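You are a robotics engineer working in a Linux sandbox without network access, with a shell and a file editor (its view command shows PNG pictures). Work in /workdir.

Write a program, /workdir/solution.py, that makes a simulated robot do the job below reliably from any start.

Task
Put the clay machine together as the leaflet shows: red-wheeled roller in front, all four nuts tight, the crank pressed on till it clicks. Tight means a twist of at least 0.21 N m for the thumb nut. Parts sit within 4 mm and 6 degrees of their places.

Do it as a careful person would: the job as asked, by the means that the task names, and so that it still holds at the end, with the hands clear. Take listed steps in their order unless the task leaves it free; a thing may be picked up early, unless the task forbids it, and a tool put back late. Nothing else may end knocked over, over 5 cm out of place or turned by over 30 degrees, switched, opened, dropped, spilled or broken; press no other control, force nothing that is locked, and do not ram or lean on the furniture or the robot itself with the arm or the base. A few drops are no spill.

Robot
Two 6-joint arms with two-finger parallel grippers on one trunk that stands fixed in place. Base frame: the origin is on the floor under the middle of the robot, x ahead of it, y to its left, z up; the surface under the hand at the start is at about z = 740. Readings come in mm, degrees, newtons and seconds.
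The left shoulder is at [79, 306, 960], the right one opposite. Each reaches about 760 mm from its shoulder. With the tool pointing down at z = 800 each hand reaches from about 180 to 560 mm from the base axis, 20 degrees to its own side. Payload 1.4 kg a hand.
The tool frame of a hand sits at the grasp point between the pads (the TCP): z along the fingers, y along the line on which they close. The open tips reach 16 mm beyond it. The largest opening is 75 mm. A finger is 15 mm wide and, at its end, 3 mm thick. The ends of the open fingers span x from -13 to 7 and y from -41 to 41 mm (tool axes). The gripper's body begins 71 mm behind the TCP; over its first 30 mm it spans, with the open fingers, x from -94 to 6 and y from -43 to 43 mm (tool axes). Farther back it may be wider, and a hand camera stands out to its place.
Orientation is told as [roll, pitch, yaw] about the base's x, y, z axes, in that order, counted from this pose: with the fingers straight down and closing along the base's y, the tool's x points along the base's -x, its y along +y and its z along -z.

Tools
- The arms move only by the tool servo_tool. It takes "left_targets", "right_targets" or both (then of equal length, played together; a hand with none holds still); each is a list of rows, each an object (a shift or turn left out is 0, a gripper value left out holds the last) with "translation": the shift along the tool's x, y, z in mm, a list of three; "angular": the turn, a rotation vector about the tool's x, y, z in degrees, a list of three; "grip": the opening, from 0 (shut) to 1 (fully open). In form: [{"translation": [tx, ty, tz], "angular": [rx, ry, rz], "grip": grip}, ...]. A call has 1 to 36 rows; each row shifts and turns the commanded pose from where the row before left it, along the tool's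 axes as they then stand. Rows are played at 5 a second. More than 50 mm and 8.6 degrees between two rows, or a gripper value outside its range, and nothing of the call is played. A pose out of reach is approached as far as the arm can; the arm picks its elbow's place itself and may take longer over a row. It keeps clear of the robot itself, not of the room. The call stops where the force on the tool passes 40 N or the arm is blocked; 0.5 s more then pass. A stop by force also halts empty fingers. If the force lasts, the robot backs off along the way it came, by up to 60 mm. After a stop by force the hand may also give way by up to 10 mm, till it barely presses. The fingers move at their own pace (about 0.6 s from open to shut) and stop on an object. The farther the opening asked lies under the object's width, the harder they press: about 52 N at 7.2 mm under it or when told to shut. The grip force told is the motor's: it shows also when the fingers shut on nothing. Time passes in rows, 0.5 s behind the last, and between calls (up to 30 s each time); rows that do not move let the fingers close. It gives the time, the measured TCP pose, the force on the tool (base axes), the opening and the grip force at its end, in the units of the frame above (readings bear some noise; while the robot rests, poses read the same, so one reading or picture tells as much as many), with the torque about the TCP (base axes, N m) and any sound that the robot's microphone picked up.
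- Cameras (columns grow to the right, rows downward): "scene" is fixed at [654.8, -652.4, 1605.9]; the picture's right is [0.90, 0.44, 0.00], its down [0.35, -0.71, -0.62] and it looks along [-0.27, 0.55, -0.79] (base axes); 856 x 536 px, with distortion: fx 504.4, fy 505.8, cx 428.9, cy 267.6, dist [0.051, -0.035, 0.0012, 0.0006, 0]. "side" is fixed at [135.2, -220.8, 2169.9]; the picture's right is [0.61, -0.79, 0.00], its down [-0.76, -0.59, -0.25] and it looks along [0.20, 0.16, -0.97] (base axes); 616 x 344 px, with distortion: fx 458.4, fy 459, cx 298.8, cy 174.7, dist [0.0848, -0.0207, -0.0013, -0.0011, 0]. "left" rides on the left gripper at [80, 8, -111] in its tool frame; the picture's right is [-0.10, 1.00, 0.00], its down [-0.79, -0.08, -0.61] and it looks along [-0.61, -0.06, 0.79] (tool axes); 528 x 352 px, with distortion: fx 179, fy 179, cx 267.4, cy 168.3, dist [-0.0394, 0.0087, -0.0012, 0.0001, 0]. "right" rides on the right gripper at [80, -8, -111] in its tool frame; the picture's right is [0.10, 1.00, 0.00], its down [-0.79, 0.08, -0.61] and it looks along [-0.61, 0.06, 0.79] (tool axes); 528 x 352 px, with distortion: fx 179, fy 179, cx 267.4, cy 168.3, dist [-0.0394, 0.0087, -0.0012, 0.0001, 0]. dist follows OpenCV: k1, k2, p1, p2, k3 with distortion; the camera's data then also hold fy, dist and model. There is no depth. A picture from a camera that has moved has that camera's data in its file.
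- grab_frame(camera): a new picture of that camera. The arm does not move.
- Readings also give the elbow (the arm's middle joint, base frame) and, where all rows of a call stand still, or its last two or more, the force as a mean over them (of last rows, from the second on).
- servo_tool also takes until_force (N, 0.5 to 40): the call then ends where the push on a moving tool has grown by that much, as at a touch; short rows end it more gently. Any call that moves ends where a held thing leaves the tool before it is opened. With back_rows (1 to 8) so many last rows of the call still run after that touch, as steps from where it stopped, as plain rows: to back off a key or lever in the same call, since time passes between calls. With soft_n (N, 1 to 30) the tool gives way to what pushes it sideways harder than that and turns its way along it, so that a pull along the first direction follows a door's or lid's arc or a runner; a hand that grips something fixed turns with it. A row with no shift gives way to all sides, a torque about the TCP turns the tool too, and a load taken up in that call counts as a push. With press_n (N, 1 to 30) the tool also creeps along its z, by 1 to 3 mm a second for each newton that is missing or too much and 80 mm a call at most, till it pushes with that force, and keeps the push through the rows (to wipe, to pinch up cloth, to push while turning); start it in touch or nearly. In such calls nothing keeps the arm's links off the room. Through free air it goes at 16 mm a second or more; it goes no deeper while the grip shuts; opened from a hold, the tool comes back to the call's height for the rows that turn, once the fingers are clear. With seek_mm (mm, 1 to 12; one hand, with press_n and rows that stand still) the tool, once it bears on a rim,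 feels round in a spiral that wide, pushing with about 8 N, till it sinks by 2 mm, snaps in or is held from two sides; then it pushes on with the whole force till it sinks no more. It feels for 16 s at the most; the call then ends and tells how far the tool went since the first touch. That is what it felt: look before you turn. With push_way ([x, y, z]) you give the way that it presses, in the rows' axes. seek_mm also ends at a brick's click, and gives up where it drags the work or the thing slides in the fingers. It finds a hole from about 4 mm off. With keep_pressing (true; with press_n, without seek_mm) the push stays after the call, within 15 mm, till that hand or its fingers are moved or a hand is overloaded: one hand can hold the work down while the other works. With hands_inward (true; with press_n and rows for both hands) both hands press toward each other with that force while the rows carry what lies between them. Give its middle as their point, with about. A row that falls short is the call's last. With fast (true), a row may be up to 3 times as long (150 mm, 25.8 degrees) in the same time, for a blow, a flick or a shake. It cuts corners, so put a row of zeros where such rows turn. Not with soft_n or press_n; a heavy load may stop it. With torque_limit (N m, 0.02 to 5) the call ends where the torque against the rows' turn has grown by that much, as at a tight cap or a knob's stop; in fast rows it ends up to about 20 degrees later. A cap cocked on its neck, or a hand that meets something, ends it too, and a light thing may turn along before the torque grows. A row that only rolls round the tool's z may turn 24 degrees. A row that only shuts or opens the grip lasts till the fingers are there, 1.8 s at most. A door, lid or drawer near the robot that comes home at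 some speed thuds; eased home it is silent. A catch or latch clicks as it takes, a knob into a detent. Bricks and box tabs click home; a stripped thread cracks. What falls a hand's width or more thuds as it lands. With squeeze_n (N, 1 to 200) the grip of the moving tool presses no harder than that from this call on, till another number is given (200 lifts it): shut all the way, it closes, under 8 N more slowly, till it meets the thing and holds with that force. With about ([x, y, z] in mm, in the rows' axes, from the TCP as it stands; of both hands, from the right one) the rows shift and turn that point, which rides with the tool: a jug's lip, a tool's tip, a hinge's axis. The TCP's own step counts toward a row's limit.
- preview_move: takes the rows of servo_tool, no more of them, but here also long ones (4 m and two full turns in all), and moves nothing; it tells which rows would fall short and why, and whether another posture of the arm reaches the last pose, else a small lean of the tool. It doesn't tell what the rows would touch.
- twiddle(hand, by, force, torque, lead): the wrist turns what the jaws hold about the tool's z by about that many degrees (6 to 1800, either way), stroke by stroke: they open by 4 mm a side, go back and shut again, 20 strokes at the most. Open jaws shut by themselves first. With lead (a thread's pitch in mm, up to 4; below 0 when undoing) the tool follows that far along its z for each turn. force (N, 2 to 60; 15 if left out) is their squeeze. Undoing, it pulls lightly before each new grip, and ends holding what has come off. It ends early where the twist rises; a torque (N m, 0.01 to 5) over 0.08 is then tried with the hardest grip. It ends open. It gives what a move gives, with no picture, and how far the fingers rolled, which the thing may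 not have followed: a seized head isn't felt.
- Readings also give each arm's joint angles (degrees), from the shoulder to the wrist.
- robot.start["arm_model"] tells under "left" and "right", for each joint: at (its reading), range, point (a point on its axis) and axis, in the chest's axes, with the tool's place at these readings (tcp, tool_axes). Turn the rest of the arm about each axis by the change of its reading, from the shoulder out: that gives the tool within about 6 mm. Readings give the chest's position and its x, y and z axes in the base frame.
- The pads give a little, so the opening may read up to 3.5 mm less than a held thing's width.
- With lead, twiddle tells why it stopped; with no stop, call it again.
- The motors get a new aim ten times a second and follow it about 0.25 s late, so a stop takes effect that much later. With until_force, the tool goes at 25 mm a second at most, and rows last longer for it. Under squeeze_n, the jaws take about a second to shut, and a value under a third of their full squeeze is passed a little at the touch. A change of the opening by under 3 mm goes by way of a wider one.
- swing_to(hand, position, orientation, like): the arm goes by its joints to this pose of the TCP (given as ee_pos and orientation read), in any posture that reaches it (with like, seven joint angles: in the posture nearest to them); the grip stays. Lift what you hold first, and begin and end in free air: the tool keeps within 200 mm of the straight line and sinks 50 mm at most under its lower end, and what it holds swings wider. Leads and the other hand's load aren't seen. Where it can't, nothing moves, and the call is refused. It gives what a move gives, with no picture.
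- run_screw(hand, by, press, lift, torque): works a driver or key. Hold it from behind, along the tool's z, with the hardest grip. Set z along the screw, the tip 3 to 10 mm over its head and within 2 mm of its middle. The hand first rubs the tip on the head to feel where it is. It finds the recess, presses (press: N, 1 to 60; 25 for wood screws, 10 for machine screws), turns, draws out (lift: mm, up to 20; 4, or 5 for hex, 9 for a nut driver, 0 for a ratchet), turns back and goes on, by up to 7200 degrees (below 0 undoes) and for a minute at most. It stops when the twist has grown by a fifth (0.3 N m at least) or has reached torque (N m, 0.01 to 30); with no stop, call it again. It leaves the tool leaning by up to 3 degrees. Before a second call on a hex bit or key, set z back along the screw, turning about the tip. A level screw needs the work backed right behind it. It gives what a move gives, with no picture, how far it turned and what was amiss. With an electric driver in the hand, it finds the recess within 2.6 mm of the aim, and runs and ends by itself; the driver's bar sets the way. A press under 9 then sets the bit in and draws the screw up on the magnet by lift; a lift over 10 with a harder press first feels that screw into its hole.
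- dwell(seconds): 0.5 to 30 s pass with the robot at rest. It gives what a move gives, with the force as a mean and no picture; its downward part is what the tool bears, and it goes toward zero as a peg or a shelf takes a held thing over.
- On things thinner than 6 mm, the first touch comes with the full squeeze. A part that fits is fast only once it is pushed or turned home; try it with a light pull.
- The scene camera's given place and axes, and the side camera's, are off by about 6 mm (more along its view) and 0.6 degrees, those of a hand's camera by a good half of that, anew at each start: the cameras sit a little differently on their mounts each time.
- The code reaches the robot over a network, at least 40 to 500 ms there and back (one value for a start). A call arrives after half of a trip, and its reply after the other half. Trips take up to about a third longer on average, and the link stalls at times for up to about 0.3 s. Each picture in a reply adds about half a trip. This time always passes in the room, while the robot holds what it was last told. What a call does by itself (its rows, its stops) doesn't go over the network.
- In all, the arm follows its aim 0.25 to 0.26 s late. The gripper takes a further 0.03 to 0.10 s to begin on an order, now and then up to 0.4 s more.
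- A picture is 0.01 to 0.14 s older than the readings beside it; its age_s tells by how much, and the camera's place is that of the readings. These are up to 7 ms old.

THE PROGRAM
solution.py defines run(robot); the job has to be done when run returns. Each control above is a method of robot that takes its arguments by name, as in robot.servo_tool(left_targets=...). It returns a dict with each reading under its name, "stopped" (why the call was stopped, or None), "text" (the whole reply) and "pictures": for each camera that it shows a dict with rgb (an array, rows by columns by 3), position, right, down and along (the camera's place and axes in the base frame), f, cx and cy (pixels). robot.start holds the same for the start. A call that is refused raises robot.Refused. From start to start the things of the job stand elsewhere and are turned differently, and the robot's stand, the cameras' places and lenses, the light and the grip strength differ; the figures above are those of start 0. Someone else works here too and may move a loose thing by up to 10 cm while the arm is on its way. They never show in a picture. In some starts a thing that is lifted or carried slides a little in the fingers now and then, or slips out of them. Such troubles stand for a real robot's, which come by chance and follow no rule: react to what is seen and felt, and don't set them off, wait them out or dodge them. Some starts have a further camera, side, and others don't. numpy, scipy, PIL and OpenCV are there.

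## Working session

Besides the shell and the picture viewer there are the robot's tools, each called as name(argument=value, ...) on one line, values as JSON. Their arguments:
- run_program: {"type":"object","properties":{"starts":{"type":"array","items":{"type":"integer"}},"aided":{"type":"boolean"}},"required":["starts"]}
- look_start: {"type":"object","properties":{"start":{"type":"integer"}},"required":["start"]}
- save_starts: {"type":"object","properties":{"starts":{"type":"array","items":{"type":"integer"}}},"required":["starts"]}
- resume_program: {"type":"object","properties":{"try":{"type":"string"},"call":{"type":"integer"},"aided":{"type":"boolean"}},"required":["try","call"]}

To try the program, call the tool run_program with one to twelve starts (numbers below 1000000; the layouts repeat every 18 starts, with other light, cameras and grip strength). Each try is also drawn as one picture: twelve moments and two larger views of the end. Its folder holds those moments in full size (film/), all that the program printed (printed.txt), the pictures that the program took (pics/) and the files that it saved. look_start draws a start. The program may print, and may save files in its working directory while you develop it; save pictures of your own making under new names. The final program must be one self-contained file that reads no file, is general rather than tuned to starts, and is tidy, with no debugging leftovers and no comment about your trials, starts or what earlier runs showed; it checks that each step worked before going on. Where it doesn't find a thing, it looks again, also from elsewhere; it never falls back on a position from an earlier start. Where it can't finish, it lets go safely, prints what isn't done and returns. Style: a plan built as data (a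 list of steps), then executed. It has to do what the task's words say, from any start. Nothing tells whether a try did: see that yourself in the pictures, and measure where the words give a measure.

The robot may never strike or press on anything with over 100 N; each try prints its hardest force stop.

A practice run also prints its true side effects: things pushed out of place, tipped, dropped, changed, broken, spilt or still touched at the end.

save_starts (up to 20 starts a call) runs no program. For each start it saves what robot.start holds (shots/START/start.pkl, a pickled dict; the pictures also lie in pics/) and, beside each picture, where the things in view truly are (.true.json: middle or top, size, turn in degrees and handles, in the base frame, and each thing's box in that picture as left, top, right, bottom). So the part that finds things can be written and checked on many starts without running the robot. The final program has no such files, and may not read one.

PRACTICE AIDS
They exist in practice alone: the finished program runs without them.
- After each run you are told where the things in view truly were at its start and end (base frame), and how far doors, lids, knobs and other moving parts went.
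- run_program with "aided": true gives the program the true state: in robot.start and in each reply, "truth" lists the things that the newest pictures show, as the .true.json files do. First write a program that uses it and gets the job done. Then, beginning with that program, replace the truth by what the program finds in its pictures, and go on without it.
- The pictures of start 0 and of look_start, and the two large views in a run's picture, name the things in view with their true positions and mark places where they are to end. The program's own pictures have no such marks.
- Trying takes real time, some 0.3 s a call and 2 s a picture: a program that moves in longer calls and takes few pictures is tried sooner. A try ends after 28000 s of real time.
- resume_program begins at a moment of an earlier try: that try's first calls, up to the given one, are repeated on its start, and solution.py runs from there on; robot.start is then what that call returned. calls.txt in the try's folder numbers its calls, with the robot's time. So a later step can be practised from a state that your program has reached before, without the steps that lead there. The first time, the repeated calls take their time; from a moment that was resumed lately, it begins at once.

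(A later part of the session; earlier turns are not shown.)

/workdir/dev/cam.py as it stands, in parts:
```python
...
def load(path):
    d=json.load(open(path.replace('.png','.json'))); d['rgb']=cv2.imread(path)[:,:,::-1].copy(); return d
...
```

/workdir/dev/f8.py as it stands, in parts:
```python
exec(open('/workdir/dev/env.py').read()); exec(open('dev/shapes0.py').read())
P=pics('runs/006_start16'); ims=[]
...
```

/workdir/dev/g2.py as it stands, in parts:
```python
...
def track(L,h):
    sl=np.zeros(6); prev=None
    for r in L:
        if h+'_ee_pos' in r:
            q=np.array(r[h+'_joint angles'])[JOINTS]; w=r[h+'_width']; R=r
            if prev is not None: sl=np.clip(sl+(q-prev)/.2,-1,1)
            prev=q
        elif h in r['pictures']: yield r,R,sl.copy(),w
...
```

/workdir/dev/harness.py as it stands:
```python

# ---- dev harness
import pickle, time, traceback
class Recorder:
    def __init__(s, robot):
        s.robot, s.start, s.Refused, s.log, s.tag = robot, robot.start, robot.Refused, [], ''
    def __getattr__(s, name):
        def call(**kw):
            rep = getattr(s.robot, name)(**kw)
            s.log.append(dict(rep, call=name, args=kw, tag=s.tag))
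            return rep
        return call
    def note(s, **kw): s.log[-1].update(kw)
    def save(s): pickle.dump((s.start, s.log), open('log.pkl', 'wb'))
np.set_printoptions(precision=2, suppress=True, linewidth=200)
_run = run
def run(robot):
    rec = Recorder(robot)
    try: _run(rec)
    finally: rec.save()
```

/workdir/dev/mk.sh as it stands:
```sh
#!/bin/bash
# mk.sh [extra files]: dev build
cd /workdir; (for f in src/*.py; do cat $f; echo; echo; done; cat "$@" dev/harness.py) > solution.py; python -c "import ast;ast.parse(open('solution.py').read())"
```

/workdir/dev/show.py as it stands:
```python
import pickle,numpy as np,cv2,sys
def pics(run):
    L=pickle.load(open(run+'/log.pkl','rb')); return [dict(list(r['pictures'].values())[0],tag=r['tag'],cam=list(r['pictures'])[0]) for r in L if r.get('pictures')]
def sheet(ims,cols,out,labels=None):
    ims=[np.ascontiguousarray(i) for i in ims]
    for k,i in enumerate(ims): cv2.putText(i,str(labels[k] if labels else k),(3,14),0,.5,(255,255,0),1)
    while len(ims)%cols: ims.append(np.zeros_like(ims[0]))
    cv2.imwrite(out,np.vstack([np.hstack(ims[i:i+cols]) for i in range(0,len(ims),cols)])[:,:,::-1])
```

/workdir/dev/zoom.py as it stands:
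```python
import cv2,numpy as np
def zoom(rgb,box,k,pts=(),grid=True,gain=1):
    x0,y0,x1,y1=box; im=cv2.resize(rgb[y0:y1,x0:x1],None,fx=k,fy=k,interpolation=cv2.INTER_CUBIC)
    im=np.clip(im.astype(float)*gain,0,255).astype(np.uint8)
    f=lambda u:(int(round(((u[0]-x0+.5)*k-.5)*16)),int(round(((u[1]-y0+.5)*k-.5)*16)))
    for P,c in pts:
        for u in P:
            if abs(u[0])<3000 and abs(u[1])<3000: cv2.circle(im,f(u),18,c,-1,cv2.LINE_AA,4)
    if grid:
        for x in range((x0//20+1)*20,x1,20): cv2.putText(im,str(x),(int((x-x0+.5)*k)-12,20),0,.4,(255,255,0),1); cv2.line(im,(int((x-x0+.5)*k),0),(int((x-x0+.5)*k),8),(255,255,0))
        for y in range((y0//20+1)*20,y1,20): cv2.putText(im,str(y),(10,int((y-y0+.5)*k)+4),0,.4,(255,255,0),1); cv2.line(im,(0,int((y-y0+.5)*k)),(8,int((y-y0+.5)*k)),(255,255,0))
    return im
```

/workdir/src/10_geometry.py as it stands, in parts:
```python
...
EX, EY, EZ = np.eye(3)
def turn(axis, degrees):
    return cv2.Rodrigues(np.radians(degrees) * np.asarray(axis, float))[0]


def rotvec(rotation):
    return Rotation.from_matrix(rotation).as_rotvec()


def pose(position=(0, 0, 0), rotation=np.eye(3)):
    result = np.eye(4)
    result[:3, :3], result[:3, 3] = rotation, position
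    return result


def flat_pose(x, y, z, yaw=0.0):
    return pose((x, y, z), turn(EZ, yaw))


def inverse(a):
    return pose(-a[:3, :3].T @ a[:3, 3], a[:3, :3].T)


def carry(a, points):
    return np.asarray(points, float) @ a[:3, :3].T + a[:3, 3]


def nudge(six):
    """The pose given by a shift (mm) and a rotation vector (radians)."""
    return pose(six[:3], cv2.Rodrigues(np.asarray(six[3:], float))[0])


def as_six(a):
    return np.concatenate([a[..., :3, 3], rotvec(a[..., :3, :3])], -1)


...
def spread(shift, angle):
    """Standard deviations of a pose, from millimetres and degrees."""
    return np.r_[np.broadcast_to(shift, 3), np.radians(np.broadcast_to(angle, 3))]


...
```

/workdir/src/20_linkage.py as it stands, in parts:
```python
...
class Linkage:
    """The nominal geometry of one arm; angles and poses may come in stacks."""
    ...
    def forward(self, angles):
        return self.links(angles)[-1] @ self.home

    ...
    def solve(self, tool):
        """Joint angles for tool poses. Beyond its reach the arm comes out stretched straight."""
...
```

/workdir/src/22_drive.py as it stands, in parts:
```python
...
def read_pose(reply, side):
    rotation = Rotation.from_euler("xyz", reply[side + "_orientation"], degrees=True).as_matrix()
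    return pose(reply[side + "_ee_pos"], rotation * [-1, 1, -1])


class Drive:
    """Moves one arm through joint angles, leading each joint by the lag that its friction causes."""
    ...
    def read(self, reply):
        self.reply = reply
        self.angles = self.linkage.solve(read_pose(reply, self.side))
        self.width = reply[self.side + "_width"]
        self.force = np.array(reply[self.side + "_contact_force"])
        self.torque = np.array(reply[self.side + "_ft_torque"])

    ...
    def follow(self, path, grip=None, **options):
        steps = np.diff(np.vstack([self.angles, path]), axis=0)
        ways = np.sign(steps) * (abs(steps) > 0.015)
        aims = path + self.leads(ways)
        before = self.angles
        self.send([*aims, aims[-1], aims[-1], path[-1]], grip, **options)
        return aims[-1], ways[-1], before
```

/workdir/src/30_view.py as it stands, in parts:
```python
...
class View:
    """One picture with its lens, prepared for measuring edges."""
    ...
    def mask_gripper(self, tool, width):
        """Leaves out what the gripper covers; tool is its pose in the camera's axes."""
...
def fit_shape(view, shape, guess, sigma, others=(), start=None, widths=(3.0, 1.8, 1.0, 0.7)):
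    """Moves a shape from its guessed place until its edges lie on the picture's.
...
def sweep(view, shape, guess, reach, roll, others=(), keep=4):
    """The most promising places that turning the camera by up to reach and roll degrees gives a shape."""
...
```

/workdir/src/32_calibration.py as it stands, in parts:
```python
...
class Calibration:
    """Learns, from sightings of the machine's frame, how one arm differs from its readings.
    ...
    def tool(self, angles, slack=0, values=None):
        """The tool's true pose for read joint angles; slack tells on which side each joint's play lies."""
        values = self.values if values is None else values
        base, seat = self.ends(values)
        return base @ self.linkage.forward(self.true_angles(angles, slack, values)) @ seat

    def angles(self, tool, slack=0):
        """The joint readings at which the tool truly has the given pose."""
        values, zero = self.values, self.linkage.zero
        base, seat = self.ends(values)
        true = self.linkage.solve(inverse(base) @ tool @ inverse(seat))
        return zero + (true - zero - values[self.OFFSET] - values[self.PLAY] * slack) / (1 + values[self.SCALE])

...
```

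View /workdir/v/a.png

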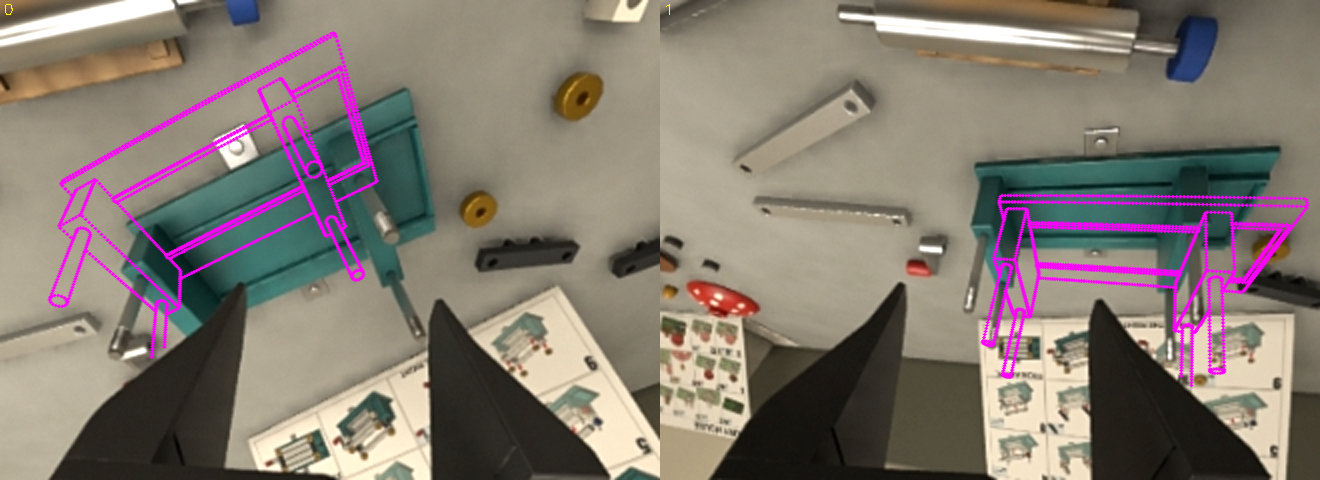

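```bash
cd /workdir && cat dev/frames.json; echo; cat > dev/t.py <<'E'
__name__='x'; exec(open('/workdir/dev/g2.py').read())
cal=pickle.load(open('dev/cal.pkl','rb')); ims=[]
L=pickle.load(open(f'runs/007_start16/log.pkl','rb')); h='right'; A=Linkage(st,h); C=Calibration(A); C.values,K=cal['007_start16',h]; M=None
for r,R,sl,w in track(L,h):
    v=View(r['pictures'][h]); m=inverse(read_pose(R,h))@v.camera; M=m if M is None else M; q=A.solve(read_pose(R,h))
    v.mask_gripper(K,w); g=K@inverse(C.tool(q,sl))@F; f=fit_shape(v,S,g,spread(3,1))
    if r['tag']=='cal': print(round(f.score,2),as_six(inverse(M)@m)*[1,1,1,57,57,57],A.solve(pose(*R['cmd'][h]))-q,R[h+'_contact_force'],R['stopped'],[l for l in R['text'].split('\n') if not l.startswith(('left_','right_','time','chest')) and 'joints allow' not in l])
E
python dev/t.py
```

```text
{"0": [554.0, -117.0, 0.4], "1": [570.0, -118.0, 0.6], "2": [510.0, -11.0, -0.0], "3": [399.0, 455.0, 44.8], "4": [512.0, 54.0, 0.1], "5": [579.0, -2.0, -0.7], "6": [503.0, -112.0, -0.1], "7": [507.0, 0.0, 0.2], "8": [565.0, -108.0, 0.1], "9": [567.0, -144.0, -0.4], "10": [512.0, 37.0, -0.1], "11": [514.0, 137.0, 0.5], "12": [552.0, 6.0, -0.2], "13": [501.0, -62.0, 0.0], "14": [493.0, -79.0, 0.3], "15": [497.0, 33.0, 0.0], "16": [517.0, -16.0, 0.5], "17": [561.0, -53.0, 0.1]}
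0.68 [-0.76  0.11  0.36  0.14  0.11  0.02] [ 0.36  1.34 -1.08 -0.49 -1.35 -1.14] [-6.2, -3.7, -0.8] None []
0.65 [-0.31 -0.05  0.28  0.21  0.05  0.17] [ 0.52  1.3  -1.18  0.63  0.73  0.74] [-11.4, -5.6, -3.3] None []
0.64 [-0.5   0.03 -0.15  0.26  0.01  0.18] [ 0.43 -1.43  0.77 -0.91  1.38  1.08] [6.9, 5.4, 1.2] None []
0.64 [-0.29  0.12  0.07  0.12  0.08  0.2 ] [-0.44  1.09 -0.76  0.46 -1.31  0.93] [-8.8, -3.9, -2.1] None []
0.68 [-0.64  0.29  0.45  0.12 -0.03  0.05] [-0.18 -1.67  0.91 -1.17 -0.88  1.04] [7.7, 2.4, 1.3] None []
0.64 [-0.31  0.38  0.06  0.26 -0.03  0.09] [ 0.53 -1.52  0.65 -0.54  1.05  0.95] [7.1, 2.5, 0.2] None []
0.64 [ 0.42 -0.01  0.19  0.15  0.01  0.16] [ 0.49  0.09 -1.44  1.27 -1.36  0.75] [-3.5, -3.7, -2.8] None []
0.65 [-0.62  0.31  0.4   0.04  0.02  0.03] [-0.28  1.02 -1.1  -0.85  0.39  0.66] [-9.1, -1.2, -1.9] None []
0.61 [-0.02  0.35 -0.04  0.06 -0.1   0.1 ] [-0.03  1.07 -0.86  0.76  0.87  0.67] [-8.6, -3.9, -2.9] None []
0.63 [ 0.08  0.17 -0.08  0.1  -0.02  0.15] [ 0.47  0.94 -0.25  0.17 -0.91  0.83] [-10.1, -5.9, -2.3] None []
0.65 [-0.32  0.35  0.58  0.01 -0.01  0.03] [ 0.66 -1.74  0.95 -0.92  1.56  1.05] [6.7, 5.2, 1.4] None []
0.63 [0.12 0.1  0.05 0.15 0.07 0.11] [-0.18 -1.55 -1.01  0.82 -0.85  0.83] [-0.5, -0.3, -3.7] None []
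0.63 [-0.09  0.27 -0.16  0.14 -0.05  0.09] [ 0.26  1.03 -0.54  0.37 -0.64  0.87] [-9.8, -9.6, -3.8] None []
0.66 [-0.18  0.31  0.19 -0.03  0.    0.04] [-0.4  -1.89  1.08 -1.    0.85  0.61] [8.5, 6.0, 1.1] None []
0.64 [-0.17  0.37 -0.18  0.01 -0.03  0.08] [ 0.5  -1.73  1.28 -1.2   1.19  0.96] [7.4, 2.9, 1.8] None []
0.64 [-0.03  0.56  0.29  0.14 -0.06  0.02] [ 0.52  1.51 -1.55  1.11 -0.56  0.89] [-8.3, -8.9, -4.6] None []
0.63 [ 0.43  0.02  0.18 -0.04  0.07  0.14] [-0.45 -1.77  0.96 -0.94 -1.43  0.76] [7.7, 4.6, 1.9] None []
0.62 [-0.39 -0.13  0.18 -0.09 -0.11 -0.07] [ 0.45  0.75 -0.46  0.44  1.39  0.7 ] [-5.2, -6.1, -2.1] None []
0.61 [-0.32  0.15  0.11  0.02  0.03  0.05] [ 0.44  0.82 -0.28 -1.51 -0.6   0.88] [-5.3, -8.3, -2.3] None []
0.65 [ 0.09  0.15 -0.3   0.03 -0.01  0.09] [-0.13  0.79 -0.08  0.13 -0.94  0.79] [-9.3, -6.8, -3.6] None []
0.62 [ 0.06 -0.19  0.1  -0.03  0.03  0.1 ] [-0.31 -1.51  2.   -1.51 -0.62  1.05] [6.5, 4.8, 2.4] None []
0.13 [ 0.77  0.5   0.23 -0.16  0.28  0.31] [ 0.5  -0.06  2.68  4.86 -0.81  0.99] [-10.1, -8.2, -3.7] None []
0.22 [ 0.45 -0.    0.27  0.   -0.04  0.04] [ 0.56 -1.86  1.53 -0.78  1.17 -0.12] [5.6, 7.2, 1.0] None []
0.63 [ 0.06  0.3  -0.34  0.01 -0.05  0.1 ] [-0.27  0.87 -0.45  0.47 -0.54  1.2 ] [-6.7, -8.6, -4.1] None []
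```

```bash
cd /workdir && cat > dev/t.py <<'E'
__name__='x'; exec(open('/workdir/dev/g2.py').read())
cal=pickle.load(open('dev/cal.pkl','rb')); ims=[]
for run in('007_start16','007_start34'):
 L=pickle.load(open(f'runs/{run}/log.pkl','rb')); h='right'; A=Linkage(st,h); C=Calibration(A); C.values,K=cal[run,h]; M=None
 O=[o for o in track(L,h) if o[0]['tag']=='cal']
 for r,R,sl,w in O[-5:]:
    v=View(r['pictures'][h]); q=A.solve(read_pose(R,h))
    v.mask_gripper(K,w); g=K@inverse(C.tool(q,sl))@F; f=max((fit_shape(v,S,g,spread(30,8),start=s,widths=(5,4,3,2,1,.7)) for s in sweep(v,S,g,14,12,keep=6)),key=lambda f:f.score)
    T=F@inverse(f.place)@K; print(R['time_s'],round(f.score,2),q,C.angles(T,sl)-q,T[:3,3],C.tool(q,sl)[:3,3],R[h+'_width'])
E
python dev/t.py; cat runs/007_start16/printed.txt | tail -5
```

```text
69.4 0.65 [35.39 42.61 52.46 72.62 99.65 55.78] [-0.15 -0.07  0.05 -0.06 -0.11 -0.19] [441.72 -41.52 940.94] [441.18 -40.75 940.6 ] 75.0
71.5 0.62 [33.08 43.07 59.29 53.67 98.7  59.12] [-0.09 -0.3   0.83 -0.54 -0.17 -0.09] [495.22 -21.03 911.12] [495.81 -20.21 912.43] 75.0
73.8 0.51 [36.55 57.76 25.08 72.69 91.23 70.01] [ -0.58   8.67 -11.24  12.33  -0.87  -0.06] [477.46  29.1  920.19] [490.91  42.63 948.16] 75.0
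77.3 0.61 [ 51.55  25.    90.81  55.24 122.64  72.21] [-0.19 -0.15 -3.4  -0.35  0.22 -0.22] [370.27 -36.02 918.89] [357.87 -48.74 902.88] 75.0
79.5 0.63 [ 50.66  36.23  65.62  69.54 120.46  97.14] [ 0.1   0.07 -0.03 -0.06  0.12  0.14] [394.43   7.15 935.59] [394.48   6.46 935.85] 75.0
70.1 0.58 [35.27 42.13 53.37 71.76 99.46 55.49] [-0.2  -0.15  0.2  -0.16 -0.19 -0.21] [441.18 -41.71 942.14] [440.66 -40.73 941.91] 75.0
72.1 0.59 [33.33 42.71 58.94 53.84 98.83 59.26] [-0.1  -0.33  0.79 -0.58 -0.21 -0.18] [494.02 -18.64 917.89] [494.41 -18.01 918.76] 75.0
74.4 0.61 [36.6  56.61 27.83 72.66 91.28 70.19] [ 0.07 -3.12 13.93 -4.1   0.19 -0.1 ] [464.81  24.22 908.16] [484.38  38.94 946.55] 75.0
77.9 0.57 [ 51.66  25.07  90.93  55.43 122.43  72.17] [-0.06 -0.31 -1.79 -0.75  0.32 -0.22] [362.8  -40.14 912.87] [354.42 -48.73 902.98] 75.0
80.0 0.59 [ 50.81  36.07  65.42  69.72 120.63  97.24] [ 0.08 -0.12  0.19 -0.13  0.12  0.03] [392.39   8.01 939.47] [392.7    7.9  939.34] 75.0
```

```bash
cd /workdir && cat > dev/e8.py <<'E'
def tool_pose(p,yaw=0,pitch=0,roll=0): return pose(p,turn(EZ,yaw)@turn(EY,-pitch)@turn(EX,roll)*[-1,1,-1])
def ease(q0,q1,speed=5):
    n=int(np.ceil(np.abs(q1-q0).max()/speed*1.5))+2; s=np.linspace(0,1,n+1)[1:,None]; return q0+(q1-q0)*(s*s*(3-2*s))
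def run(robot):
  for side,q1,q6 in(('right',36,60),('left',36,40)):
    d=Drive(robot,side); A=d.linkage; q0=d.angles
    for j3 in(70,55,45,38,32,27,23,20,30,45,70):
        q=np.array([q1,62-j3*.42,j3,0,90,q6]); q[3]=158-q[1]-q[2]
        while A.forward(q)[2,3]<960: q[1]-=.5; q[3]+=.5
        q[3]=min(q[3],80)
        robot.tag='go'; d.follow(ease(d.angles,q)); robot.note(aim=d.aim); robot.tag='cal'; robot.grab_frame(camera=side)
        if j3 in(27,20,30): d.read(robot.dwell(seconds=5)); robot.note(aim=d.aim); robot.grab_frame(camera=side)
    d.follow(ease(d.angles,q0))
E
dev/mk.sh dev/e8.py
```

```text
(no output)
```

run_program(starts=[16])

```text
start 16: the program ran to its end; ended at 101 s after 58 calls; force stops 1, the hardest at 40 N; side effects: none; picture: runs/010_start16/film.png
truly, at the start (base frame, mm): crumb pan middle [295.0, -232.0, 750.0], turned -85.0 degrees; bearing block middle [508.0, 368.0, 754.0], turned 144.0 degrees; roller keeper middle [622.0, 191.0, 752.0], turned -20.0 degrees; tie bar middle [412.0, -242.0, 746.0], turned 106.0 degrees; bearing block middle [421.0, 257.0, 754.0], turned -111.0 degrees; roller keeper middle [688.0, 333.0, 752.0], turned -1.0 degrees; tie bar middle [500.0, -272.0, 746.0], turned 81.0 degrees; drive roller middle [296.0, -41.0, 760.0], turned -13.0 degrees; idle roller middle [357.0, -44.0, 760.0], turned -13.0 degrees; drive cover middle [393.0, 382.0, 791.0], turned 53.0 degrees; crank middle [578.0, -194.0, 750.0], turned -8.0 degrees; thumb nut middle [387.0, 187.0, 748.0], turned -62.0 degrees; thumb nut middle [357.0, 115.0, 748.0], turned 4.0 degrees; thumb nut middle [504.0, 228.0, 748.0], turned 23.0 degrees; thumb nut middle [559.0, 152.0, 748.0], turned -59.0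 degrees; roller rest middle [327.0, -44.0, 747.0], turned -103.0 degrees
truly, at the end (base frame, mm): crumb pan middle [295.0, -232.0, 750.0], turned -85.0 degrees; bearing block middle [508.0, 368.0, 754.0], turned 144.0 degrees; roller keeper middle [622.0, 191.0, 752.0], turned -20.0 degrees; tie bar middle [412.0, -242.0, 746.0], turned 106.0 degrees; bearing block middle [421.0, 257.0, 754.0], turned -111.0 degrees; roller keeper middle [688.0, 333.0, 752.0], turned -1.0 degrees; tie bar middle [500.0, -272.0, 746.0], turned 81.0 degrees; drive roller middle [296.0, -41.0, 760.0], turned -13.0 degrees; idle roller middle [357.0, -44.0, 760.0], turned -13.0 degrees; drive cover middle [393.0, 382.0, 791.0], turned 53.0 degrees; crank middle [578.0, -194.0, 750.0], turned -8.0 degrees; thumb nut middle [387.0, 187.0, 748.0], turned -62.0 degrees; thumb nut middle [357.0, 115.0, 748.0], turned 4.0 degrees; thumb nut middle [504.0, 228.0, 748.0], turned 23.0 degrees; thumb nut middle [559.0, 152.0, 748.0], turned -59.0 degrees; roller rest middle [327.0, -44.0, 747.0], turned -103.0 degrees
```

```bash
cd /workdir && cat > dev/t.py <<'E'
__name__='x'; exec(open('/workdir/dev/g2.py').read())
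cal=pickle.load(open('dev/cal.pkl','rb')); ims=[]
_,L=pickle.load(open(f'runs/010_start16/log.pkl','rb'))
for h in('right','left'):
 A=Linkage(st,h); C=Calibration(A); C.values,K=cal['007_start16',h]; M=None
 for r,R,sl,w in track(L,h):
    v=View(r['pictures'][h]); q=A.solve(read_pose(R,h))
    v.mask_gripper(K,w); g=K@inverse(C.tool(q,sl))@F; f=fit_shape(v,S,g,spread(5,2))
    if f.score<.55: f=max((fit_shape(v,S,g,spread(30,8),start=s,widths=(5,4,3,2,1,.7)) for s in sweep(v,S,g,14,12,keep=6)),key=lambda f:f.score)
    T=F@inverse(f.place)@K; P=C.tool(q,sl); print(R['time_s'],round(f.score,2),q,'lag',(R['aim']-q)[1:4],(T-P)[:3,3],np.degrees(rotvec(T[:3,:3]@P[:3,:3].T)),(T-read_pose(R,h))[:3,3].round())
E
python dev/t.py
```

```text
4.0 0.64 [35.87 31.46 70.26 56.18 89.99 60.1 ] lag [ 0.14 -0.26  0.22] [ 1.01 -0.9   0.37] [-0.15 -0.07 -0.11] [  0. -24. -14.]
6.8 0.65 [35.75 38.93 54.82 64.72 89.91 60.01] lag [-0.03  0.18 -0.62] [ 1.56 -1.35 -0.15] [-0.14  0.01 -0.18] [  0. -24. -13.]
9.2 0.65 [35.81 43.05 44.4  70.44 90.18 59.98] lag [ 0.05  0.6  -0.54] [ 0.85 -2.02 -0.54] [-0.14 -0.24 -0.18] [ -1. -25. -14.]
11.2 0.65 [35.84 46.63 36.99 74.85 90.16 60.02] lag [-0.59  1.01 -0.89] [-0.39 -3.43 -1.17] [-0.05 -0.14 -0.13] [ -2. -26. -15.]
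13.3 0.64 [35.84 50.21 31.26 76.12 90.12 59.98] lag [-1.65  0.74  1.32] [-2.54 -5.1  -3.87] [-0.1  -0.15 -0.17] [ -5. -28. -18.]
15.4 0.64 [35.87 51.76 26.06 72.84 90.11 59.92] lag [-1.1   0.94  7.16] [-5.21 -6.9  -5.92] [ 0.04 -0.74 -0.1 ] [ -6. -29. -24.]
21.0 0.64 [35.87 51.85 25.71 73.01 90.06 59.92] lag [-1.19  1.29  6.99] [-5.3  -6.58 -6.32] [-0.08 -0.79 -0.12] [ -6. -29. -25.]
22.3 0.64 [35.81 54.81 27.54 71.37 90.35 59.94] lag [-2.47 -4.54  8.63] [-7.63 -7.88 -8.72] [-0.33  0.02 -0.17] [-10. -29. -26.]
24.5 0.64 [35.83 50.66 28.17 68.87 90.22 59.92] lag [ 2.94 -8.17 11.13] [-4.77 -6.06 -1.85] [-0.05 -0.43 -0.18] [ -6. -27. -23.]
30.2 0.64 [35.78 50.61 28.35 68.74 90.19 59.88] lag [ 2.99 -8.35 11.26] [-5.07 -5.63 -1.79] [-0.05 -0.45 -0.17] [ -6. -27. -23.]
32.9 0.65 [35.8  49.5  34.35 70.31 90.09 59.9 ] lag [-0.1  -4.35  8.29] [-2.04 -3.01  0.06] [ 0.12 -0.32 -0.16] [ -4. -25. -18.]
38.5 0.64 [35.8  49.73 33.29 70.56 90.17 59.97] lag [-0.33 -3.29  8.04] [-2.73 -3.59 -0.24] [ 0.21 -0.26 -0.04] [ -4. -26. -19.]
41.0 0.64 [35.73 44.97 47.08 61.72 90.03 59.99] lag [-1.87 -2.08  8.18] [ 0.09 -0.82  0.93] [-0.07 -0.3  -0.02] [ -1. -23. -17.]
44.1 0.64 [35.89 34.68 70.91 48.13 90.18 60.09] lag [-3.08 -0.91  8.27] [ 0.27 -0.42  0.91] [ 0.09 -0.07  0.09] [ -0. -23. -16.]
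54.1 0.63 [35.93 31.4  69.77 56.81 89.53 39.97] lag [-0.3   0.23  0.09] [-0.96 -1.4  -0.83] [-0.01  0.06 -0.13] [ -3. -10.   2.]
56.8 0.62 [35.95 38.87 55.24 64.12 89.98 39.97] lag [ 0.03 -0.24 -0.02] [-0.56 -1.42 -0.51] [0.25 0.05 0.08] [ -3. -10.   2.]
59.2 0.63 [36.02 43.42 44.28 70.67 90.02 40.06] lag [-0.32  0.72 -0.77] [ 0.2  -0.95 -0.24] [ 0.23  0.18 -0.01] [-2. -9.  2.]
61.3 0.63 [35.96 46.32 37.49 74.43 89.98 39.98] lag [-0.28  0.51 -0.47] [-0.42 -1.46 -0.25] [ 0.32  0.12 -0.04] [ -2. -10.   1.]
63.4 0.63 [35.96 48.29 32.34 77.32 89.95 39.93] lag [ 0.27 -0.34  0.12] [-0.4  -1.16  0.06] [ 0.22  0.12 -0.  ] [-3. -9.  2.]
65.5 0.63 [35.97 50.89 26.16 80.28 90.04 39.99] lag [-0.23  0.84 -0.28] [-0.55 -0.83  0.21] [ 0.19  0.08 -0.03] [-3. -9.  2.]
71.1 0.63 [35.99 50.71 26.34 80.06 90.09 39.96] lag [-0.05  0.66 -0.06] [-0.72 -1.34 -0.25] [0.31 0.15 0.01] [-3. -9.  1.]
73.2 0.62 [35.96 51.94 23.6  79.3  90.01 40.03] lag [ 0.4 -0.6  0.7] [-0.12 -1.12 -0.08] [ 0.18  0.2  -0.04] [-3. -9.  2.]
75.3 0.61 [36.01 53.79 17.83 80.47 90.04 40.1 ] lag [-0.19  2.17 -0.47] [ 1.11 -2.48 -0.74] [ 0.44  0.63 -0.11] [ -1. -10.   1.]
81.0 0.6 [36.   55.72 15.84 82.67 89.93 40.05] lag [-2.12  4.16 -2.67] [ 0.7  -2.24  0.94] [ 0.29  0.18 -0.07] [ -1. -10.   3.]
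83.7 0.63 [35.95 50.88 28.79 79.11 90.   39.97] lag [-1.48  1.21 -0.51] [-0.87 -1.42  0.63] [ 0.15  0.07 -0.06] [ -3. -10.   1.]
89.3 0.63 [35.95 50.55 29.35 78.74 89.98 39.94] lag [-1.15  0.65 -0.14] [-1.02 -1.31  0.59] [ 0.16  0.06 -0.06] [-3. -9.  1.]
92.0 0.62 [36.02 44.14 44.72 70.06 90.   39.96] lag [-1.04  0.28 -0.16] [ 0.17 -1.43  0.44] [0.26 0.17 0.05] [ -2. -10.   1.]
95.3 0.61 [35.91 31.77 69.96 56.78 89.96 39.89] lag [-0.67  0.04  0.12] [-0.52 -0.78 -0.35] [ 0.19 -0.14  0.14] [ -3. -10.   1.]
```

```bash
cd /workdir && cat > dev/t.py <<'E'
__name__='x'; exec(open('/workdir/dev/g2.py').read())
cal=pickle.load(open('dev/cal.pkl','rb')); D={}
for h in('right','left'):
 A=Linkage(st,h); C=Calibration(A); C.values,K=cal['007_start16',h]; D[h]=[]
 for L in(pickle.load(open(f'runs/007_start16/log.pkl','rb')),pickle.load(open(f'runs/010_start16/log.pkl','rb'))[1]):
  for r,R,sl,w in track(L,h):
    if r['tag']!='cal': continue
    v=View(r['pictures'][h]); q=A.solve(read_pose(R,h))
    v.mask_gripper(K,w); g=K@inverse(C.tool(q,sl))@F; f=fit_shape(v,S,g,spread(5,2))
    if f.score<.55: f=max((fit_shape(v,S,g,spread(30,8),start=s,widths=(5,4,3,2,1,.7)) for s in sweep(v,S,g,14,12,keep=6)),key=lambda f:f.score)
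    T=F@inverse(f.place)@K; P=read_pose(R,h); D[h].append((q,sl,T,f.score))
    if 'cmd' in r and h=='right': print(q.round(),(T-P)[:3,3].round(),(A.solve(T)-q).round(1))
pickle.dump(D,open('dev/true16.pkl','wb'))
L=pickle.load(open(f'runs/010_start16/log.pkl','rb'))[1]
for r in L:
    if r.get('stopped') or (r['call']=='servo_tool' and 'short' in r['text']): print(r['stopped'],r['right_contact_force'],r['right_joint angles'],[l for l in r['text'].split('\n') if not l.startswith(('left_','right_','time','chest')) and 'joints allow' not in l])
E
python dev/t.py
```

```text
[ 25.  20.  92.  51.  67. -76.] [  5. -15. -10.] [-2.2  4.8 -5.6  8.1 -0.3 -9.3]
[ 27.  43.  56.  62.  73. -73.] [  4. -15. -12.] [ -1.8   7.  -10.9  11.1  -0.5  -8.7]
[ 38.  28.  85.  48. 103. -65.] [  9. -19. -11.] [-2.6  3.6 -3.8  5.8 -1.  -9.4]
[ 29.  29.  73.  60.  70. -60.] [  4. -15.  -9.] [-1.7  5.1 -6.7  8.9 -0.3 -9.2]
[ 21.  24.  90.  45.  69. -59.] [  3. -12. -12.] [-1.4  5.2 -6.2  8.2 -0.5 -8.8]
[ 31.  18.  99.  30.  85. -33.] [  6. -19. -16.] [-2.4  4.2 -4.2  6.5 -1.5 -9. ]
[ 32.  18.  88.  48.  71. -20.] [  5. -22. -13.] [-2.4  4.1 -4.3  7.4 -1.  -9.3]
[ 11.  27.  86.  38.  70. -20.] [  2.  -9. -13.] [-0.9  5.7 -7.4  8.4 -1.  -8. ]
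[ 24.  28.  81.  53.  77. -14.] [  3. -18.  -8.] [-1.8  4.9 -6.3  8.  -0.6 -8.7]
[32. 48. 49. 60. 76. -8.] [  3. -23. -12.] [ -1.8   6.5 -10.3  10.6  -0.6  -8.7]
[ 41.  24.  93.  32. 109.   6.] [  8. -25. -14.] [-2.9  3.4 -3.2  5.2 -2.1 -9.5]
[33. 20. 92. 38. 99.  8.] [  3. -21. -15.] [-2.3  4.1 -3.9  5.8 -1.7 -9.1]
[42. 46. 50. 62. 95. 20.] [  5. -28. -11.] [-2.2  4.8 -7.2  8.5 -0.8 -9. ]
[33. 31. 78. 53. 96. 21.] [  1. -21. -11.] [-2.   4.3 -4.9  6.4 -1.1 -9.1]
[ 34.  16.  96.  45. 107.  33.] [  3. -24. -12.] [-3.   3.7 -3.1  4.6 -1.7 -9.7]
[ 38.  41.  58.  61. 105.  35.] [  3. -26.  -9.] [-2.3  4.6 -6.5  7.5 -0.9 -9.1]
[29. 25. 89. 37. 87. 39.] [ -0. -19. -17.] [-1.9  4.5 -4.9  6.8 -1.3 -8.8]
[ 40.  23.  81.  58. 116.  47.] [  3. -27.  -9.] [ -2.9   2.7  -2.4   4.   -1.1 -10.1]
[ 52.  31.  73.  45. 115.  47.] [  7. -29. -15.] [-2.8  2.1 -1.7  4.6 -1.8 -9.7]
[ 35.  43.  52.  73. 100.  56.] [ -1. -24.  -8.] [-2.   5.  -7.3  7.8 -0.6 -9.3]
[33. 43. 59. 54. 99. 59.] [ -3. -21. -16.] [-1.7  4.8 -6.5  7.5 -1.2 -8.8]
[37. 58. 25. 73. 91. 70.] [-14. -38. -45.] [ -2.5  10.2 -11.3  17.2  -1.4  -8.8]
[ 52.  25.  91.  55. 123.  72.] [ 18. -17.   8.] [ -3.4   1.6  -4.2   2.4  -0.7 -11. ]
[ 51.  36.  66.  70. 120.  97.] [  1. -26. -10.] [ -2.4   1.7  -1.2   3.4  -0.3 -10.2]
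stopped in row 3 (right hand): the force on the tool passed its limit at 40 N (the readings are from after the stop); the commanded pose is now the measured one [9.6, 7.6, 1.8] [35.8, 54.8, 0.0, 27.6, 71.3, 90.3, 59.9] ['stops so far: 1, the hardest at 40 N', 'stopped in row 3 (right hand): the force on the tool passed its limit at 40 N (the readings are from after the stop); the commanded pose is now the measured one']
```

```bash
cd /workdir && cat > dev/t2.py <<'E'
exec(open('/workdir/dev/env.py').read())
from scipy.optimize import least_squares
st=pickle.load(open('shots/16/start.pkl','rb')); D=pickle.load(open('dev/true16.pkl','rb')); F=flat_pose(511,-16,740)
for h in('right','left'):
    A=Linkage(st,h); q,sl,T,sc=map(np.array,zip(*D[h])); real=A.solve(T); use=(real[:,2]>(24 if h=='right' else 20))&(sc>.55)&(abs(real-q)[:,3]<12); 
    if h=='right': use[21:23]=False
    def model(x,kind):
        W=F@nudge(np.r_[x[:3],np.radians(x[3:6])])@inverse(F); qq=q+x[6:12]+x[12:18]*(q-A.zero)+x[18:24]*sl; S=nudge(np.r_[x[24:27],np.radians(x[27:30])])
        P=A.forward(qq)
        if kind=='B1': P[:,:3,:3]=A.forward(qq+x[30:36])[:,:3,:3]
        if kind=='B2': P[:,:3,:3]=cv2.Rodrigues(np.radians(x[30:33]))[0]@P[:,:3,:3]@cv2.Rodrigues(np.radians(x[33:36]))[0]
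        return W@P@S
    for kind in('A','B1','B2'):
        sig=np.r_[[20,20,10,.3,.3,2] if kind=='A' else [10,10,4,.1,.1,1],[4]*6 if kind=='A' else [1]*6,[.01]*6,[.2]*6,[1]*3,[.3]*3,[5]*6]
        def raw(x):
            P=model(x,kind); o=inverse(F)@T; 
            return np.c_[carry(F,[0,0,0])-np.einsum('nij,nj->ni',P[:,:3,:3],np.linalg.inv(o)[:,:3,3])-P[:,:3,3],np.degrees(rotvec(P[:,:3,:3]@T[:,:3,:3].transpose(0,2,1)))]
        s=least_squares(lambda x:np.r_[(raw(x)[use]/[.5,.5,.5,.12,.12,.12]).ravel(),x/sig],np.zeros(36),x_scale=sig); r=raw(s.x)
        print(h,kind,use.sum(),'cost',round(s.cost),'prior',round(((s.x/sig)**2).sum()/2),r[use].std(0)); print((s.x.reshape(6,6)*np.array([1,1,100,1,1,1])[:,None]).ravel())
        if kind=='B1' and h=='right': print(np.c_[q[:,2],real[:,2:4],r][24:])
E
python dev/t2.py
```

```text
right A 36 cost 433 prior 22 [1.24 1.11 1.35 0.16 0.19 0.08]
[ 24.94   3.84 -32.14   0.29  -0.25   0.86  -0.5   -1.53  -4.25  11.2    0.02  -6.49   0.23   2.53   0.28  -1.79  -0.95   0.11  -0.19  -0.     0.08   0.    -0.04  -0.03  -0.84   0.82  -1.92  -0.24
  -0.05  -0.09   0.     0.     0.     0.     0.     0.  ]
right B1 36 cost 519 prior 97 [1.24 1.17 1.38 0.14 0.18 0.08]
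[ 23.66   1.66 -24.02   0.17  -0.12   0.69  -0.4   -0.12  -3.95  10.5   -0.03  -2.     0.02   0.88  -0.42  -1.55  -0.81   0.09  -0.19  -0.     0.08  -0.01  -0.04  -0.04  -0.72  -2.69  -2.02  -0.21
  -0.04  -0.02   0.2   -0.27  -0.27  -0.27   0.03  -4.45]
[[70.26 65.09 63.32  0.43 -0.1   0.26  0.1  -0.11  0.05]
 [54.82 47.67 72.99  1.4   0.03  0.64  0.15 -0.23  0.14]
 [44.4  36.64 78.9   2.28  0.44  1.11  0.12 -0.05  0.14]
 [36.99 28.69 83.67  1.22 -0.37  0.77  0.08 -0.16  0.1 ]
 [31.26 26.61 83.02 -0.57 -1.87 -1.48  0.13 -0.16  0.13]
 [26.06 32.   73.81  0.62 -1.68 -2.31 -0.08  0.49  0.04]
 [25.71 31.78 73.9   0.77 -1.84 -2.56  0.03  0.54  0.06]
 [27.54 31.76 73.8  -5.19 -3.78 -5.04  0.14 -0.15  0.1 ]
 [28.17 27.38 73.9  -0.3  -0.73  0.48 -0.01  0.14  0.09]
 [28.35 27.55 73.78 -0.53 -0.34  0.54 -0.01  0.16  0.09]
 [34.35 26.15 79.12  0.7   1.42  1.27 -0.09  0.    0.1 ]
 [33.29 26.4  78.7  -0.79  0.88  0.23 -0.09 -0.19 -0.03]
 [47.08 38.59 70.67  2.15  2.42  1.64  0.02  0.08 -0.04]
 [70.91 65.56 55.41 -0.34  1.94  0.77 -0.23 -0.07 -0.18]]
right B2 36 cost 516 prior 95 [1.24 1.17 1.39 0.13 0.19 0.08]
[ 22.57   1.03 -24.44   0.15  -0.01   0.68  -0.41  -0.19  -3.97  10.35  -0.1   -2.03   0.04   0.87  -0.43  -1.6   -1.1    0.11  -0.19  -0.     0.08  -0.01  -0.03  -0.04  -0.77  -2.71  -1.47  -0.
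  -0.    -0.02   0.25  -0.68   0.27  -0.2   -0.01  -4.34]
left A 37 cost 106 prior 5 [0.51 0.63 0.44 0.12 0.09 0.09]
[-4.86 -1.88  0.56  0.19 -0.49  0.58 -0.67  0.17 -0.05 -2.5  -2.48 -4.1   0.71 -0.14 -0.65 -0.84 -0.69  0.15 -0.15 -0.05 -0.02 -0.   -0.06  0.05 -0.1  -0.17 -0.58 -0.36 -0.    0.03  0.    0.    0.
  0.    0.    0.  ]
left B1 37 cost 116 prior 17 [0.51 0.61 0.43 0.12 0.08 0.09]
[-4.86 -0.92 -1.93  0.23 -0.28  0.63 -0.29 -0.2  -0.01 -2.5  -1.89 -1.38  0.58 -0.01 -0.63 -0.88 -0.7   0.12 -0.15 -0.05 -0.02 -0.   -0.05  0.05  0.11  1.69 -0.67 -0.38 -0.03  0.01 -0.33  0.04  0.04
  0.04 -0.59 -2.84]
left B2 37 cost 117 prior 13 [0.55 0.64 0.42 0.12 0.08 0.08]
[-4.9  -0.23 -0.18  0.13 -0.16  0.71 -0.43  0.18 -0.07 -2.53 -2.53 -1.51  0.68 -0.3  -0.72 -0.83 -0.6   0.13 -0.15 -0.05 -0.02 -0.   -0.06  0.05  0.05  1.76 -0.61 -0.   -0.    0.01  0.13 -0.29  0.13
 -0.35 -0.    2.62]
```

```bash
cd /workdir
cat > dev/g3.py <<'E'
__name__='x'; exec(open('/workdir/dev/g2.py').read()); exec(open('dev/shapes0.py').read())
cal=pickle.load(open('dev/cal.pkl','rb')); L=pickle.load(open('runs/006_start16/log.pkl','rb')); V={}
order=[id(r) for r in L if r.get('pictures')]
for h in('right','left'):
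    A=Linkage(st,h); C=Calibration(A); C.values,K=cal['007_start16',h]
    for r,R,sl,w in track(L,h):
        v=View(r['pictures'][h]); v.mask_gripper(K,w); v.camera=C.tool(A.solve(read_pose(R,h)),sl)@inverse(K); V[order.index(id(r))]=v
pickle.dump(V,open('dev/V16.pkl','wb'))
E
python - <<'E'
exec(open('/workdir/dev/g3.py').read().replace("pickle.dump(V,open('dev/V16.pkl','wb'))",""))
sheet([zoom(V[3].rgb,(260,55,400,160),4,gain=1.4),zoom(V[4].rgb,(110,15,250,120),4,gain=1.4),zoom(V[4].rgb,(250,100,390,205),4,gain=1.4),zoom(V[10].rgb,(230,60,370,165),4,gain=1.4),zoom(V[11].rgb,(250,55,390,160),4,gain=1.4),zoom(V[12].rgb,(200,95,340,200),4,gain=1.4)],3,'/workdir/v/a.png')
E
```

```text
(no output)
```

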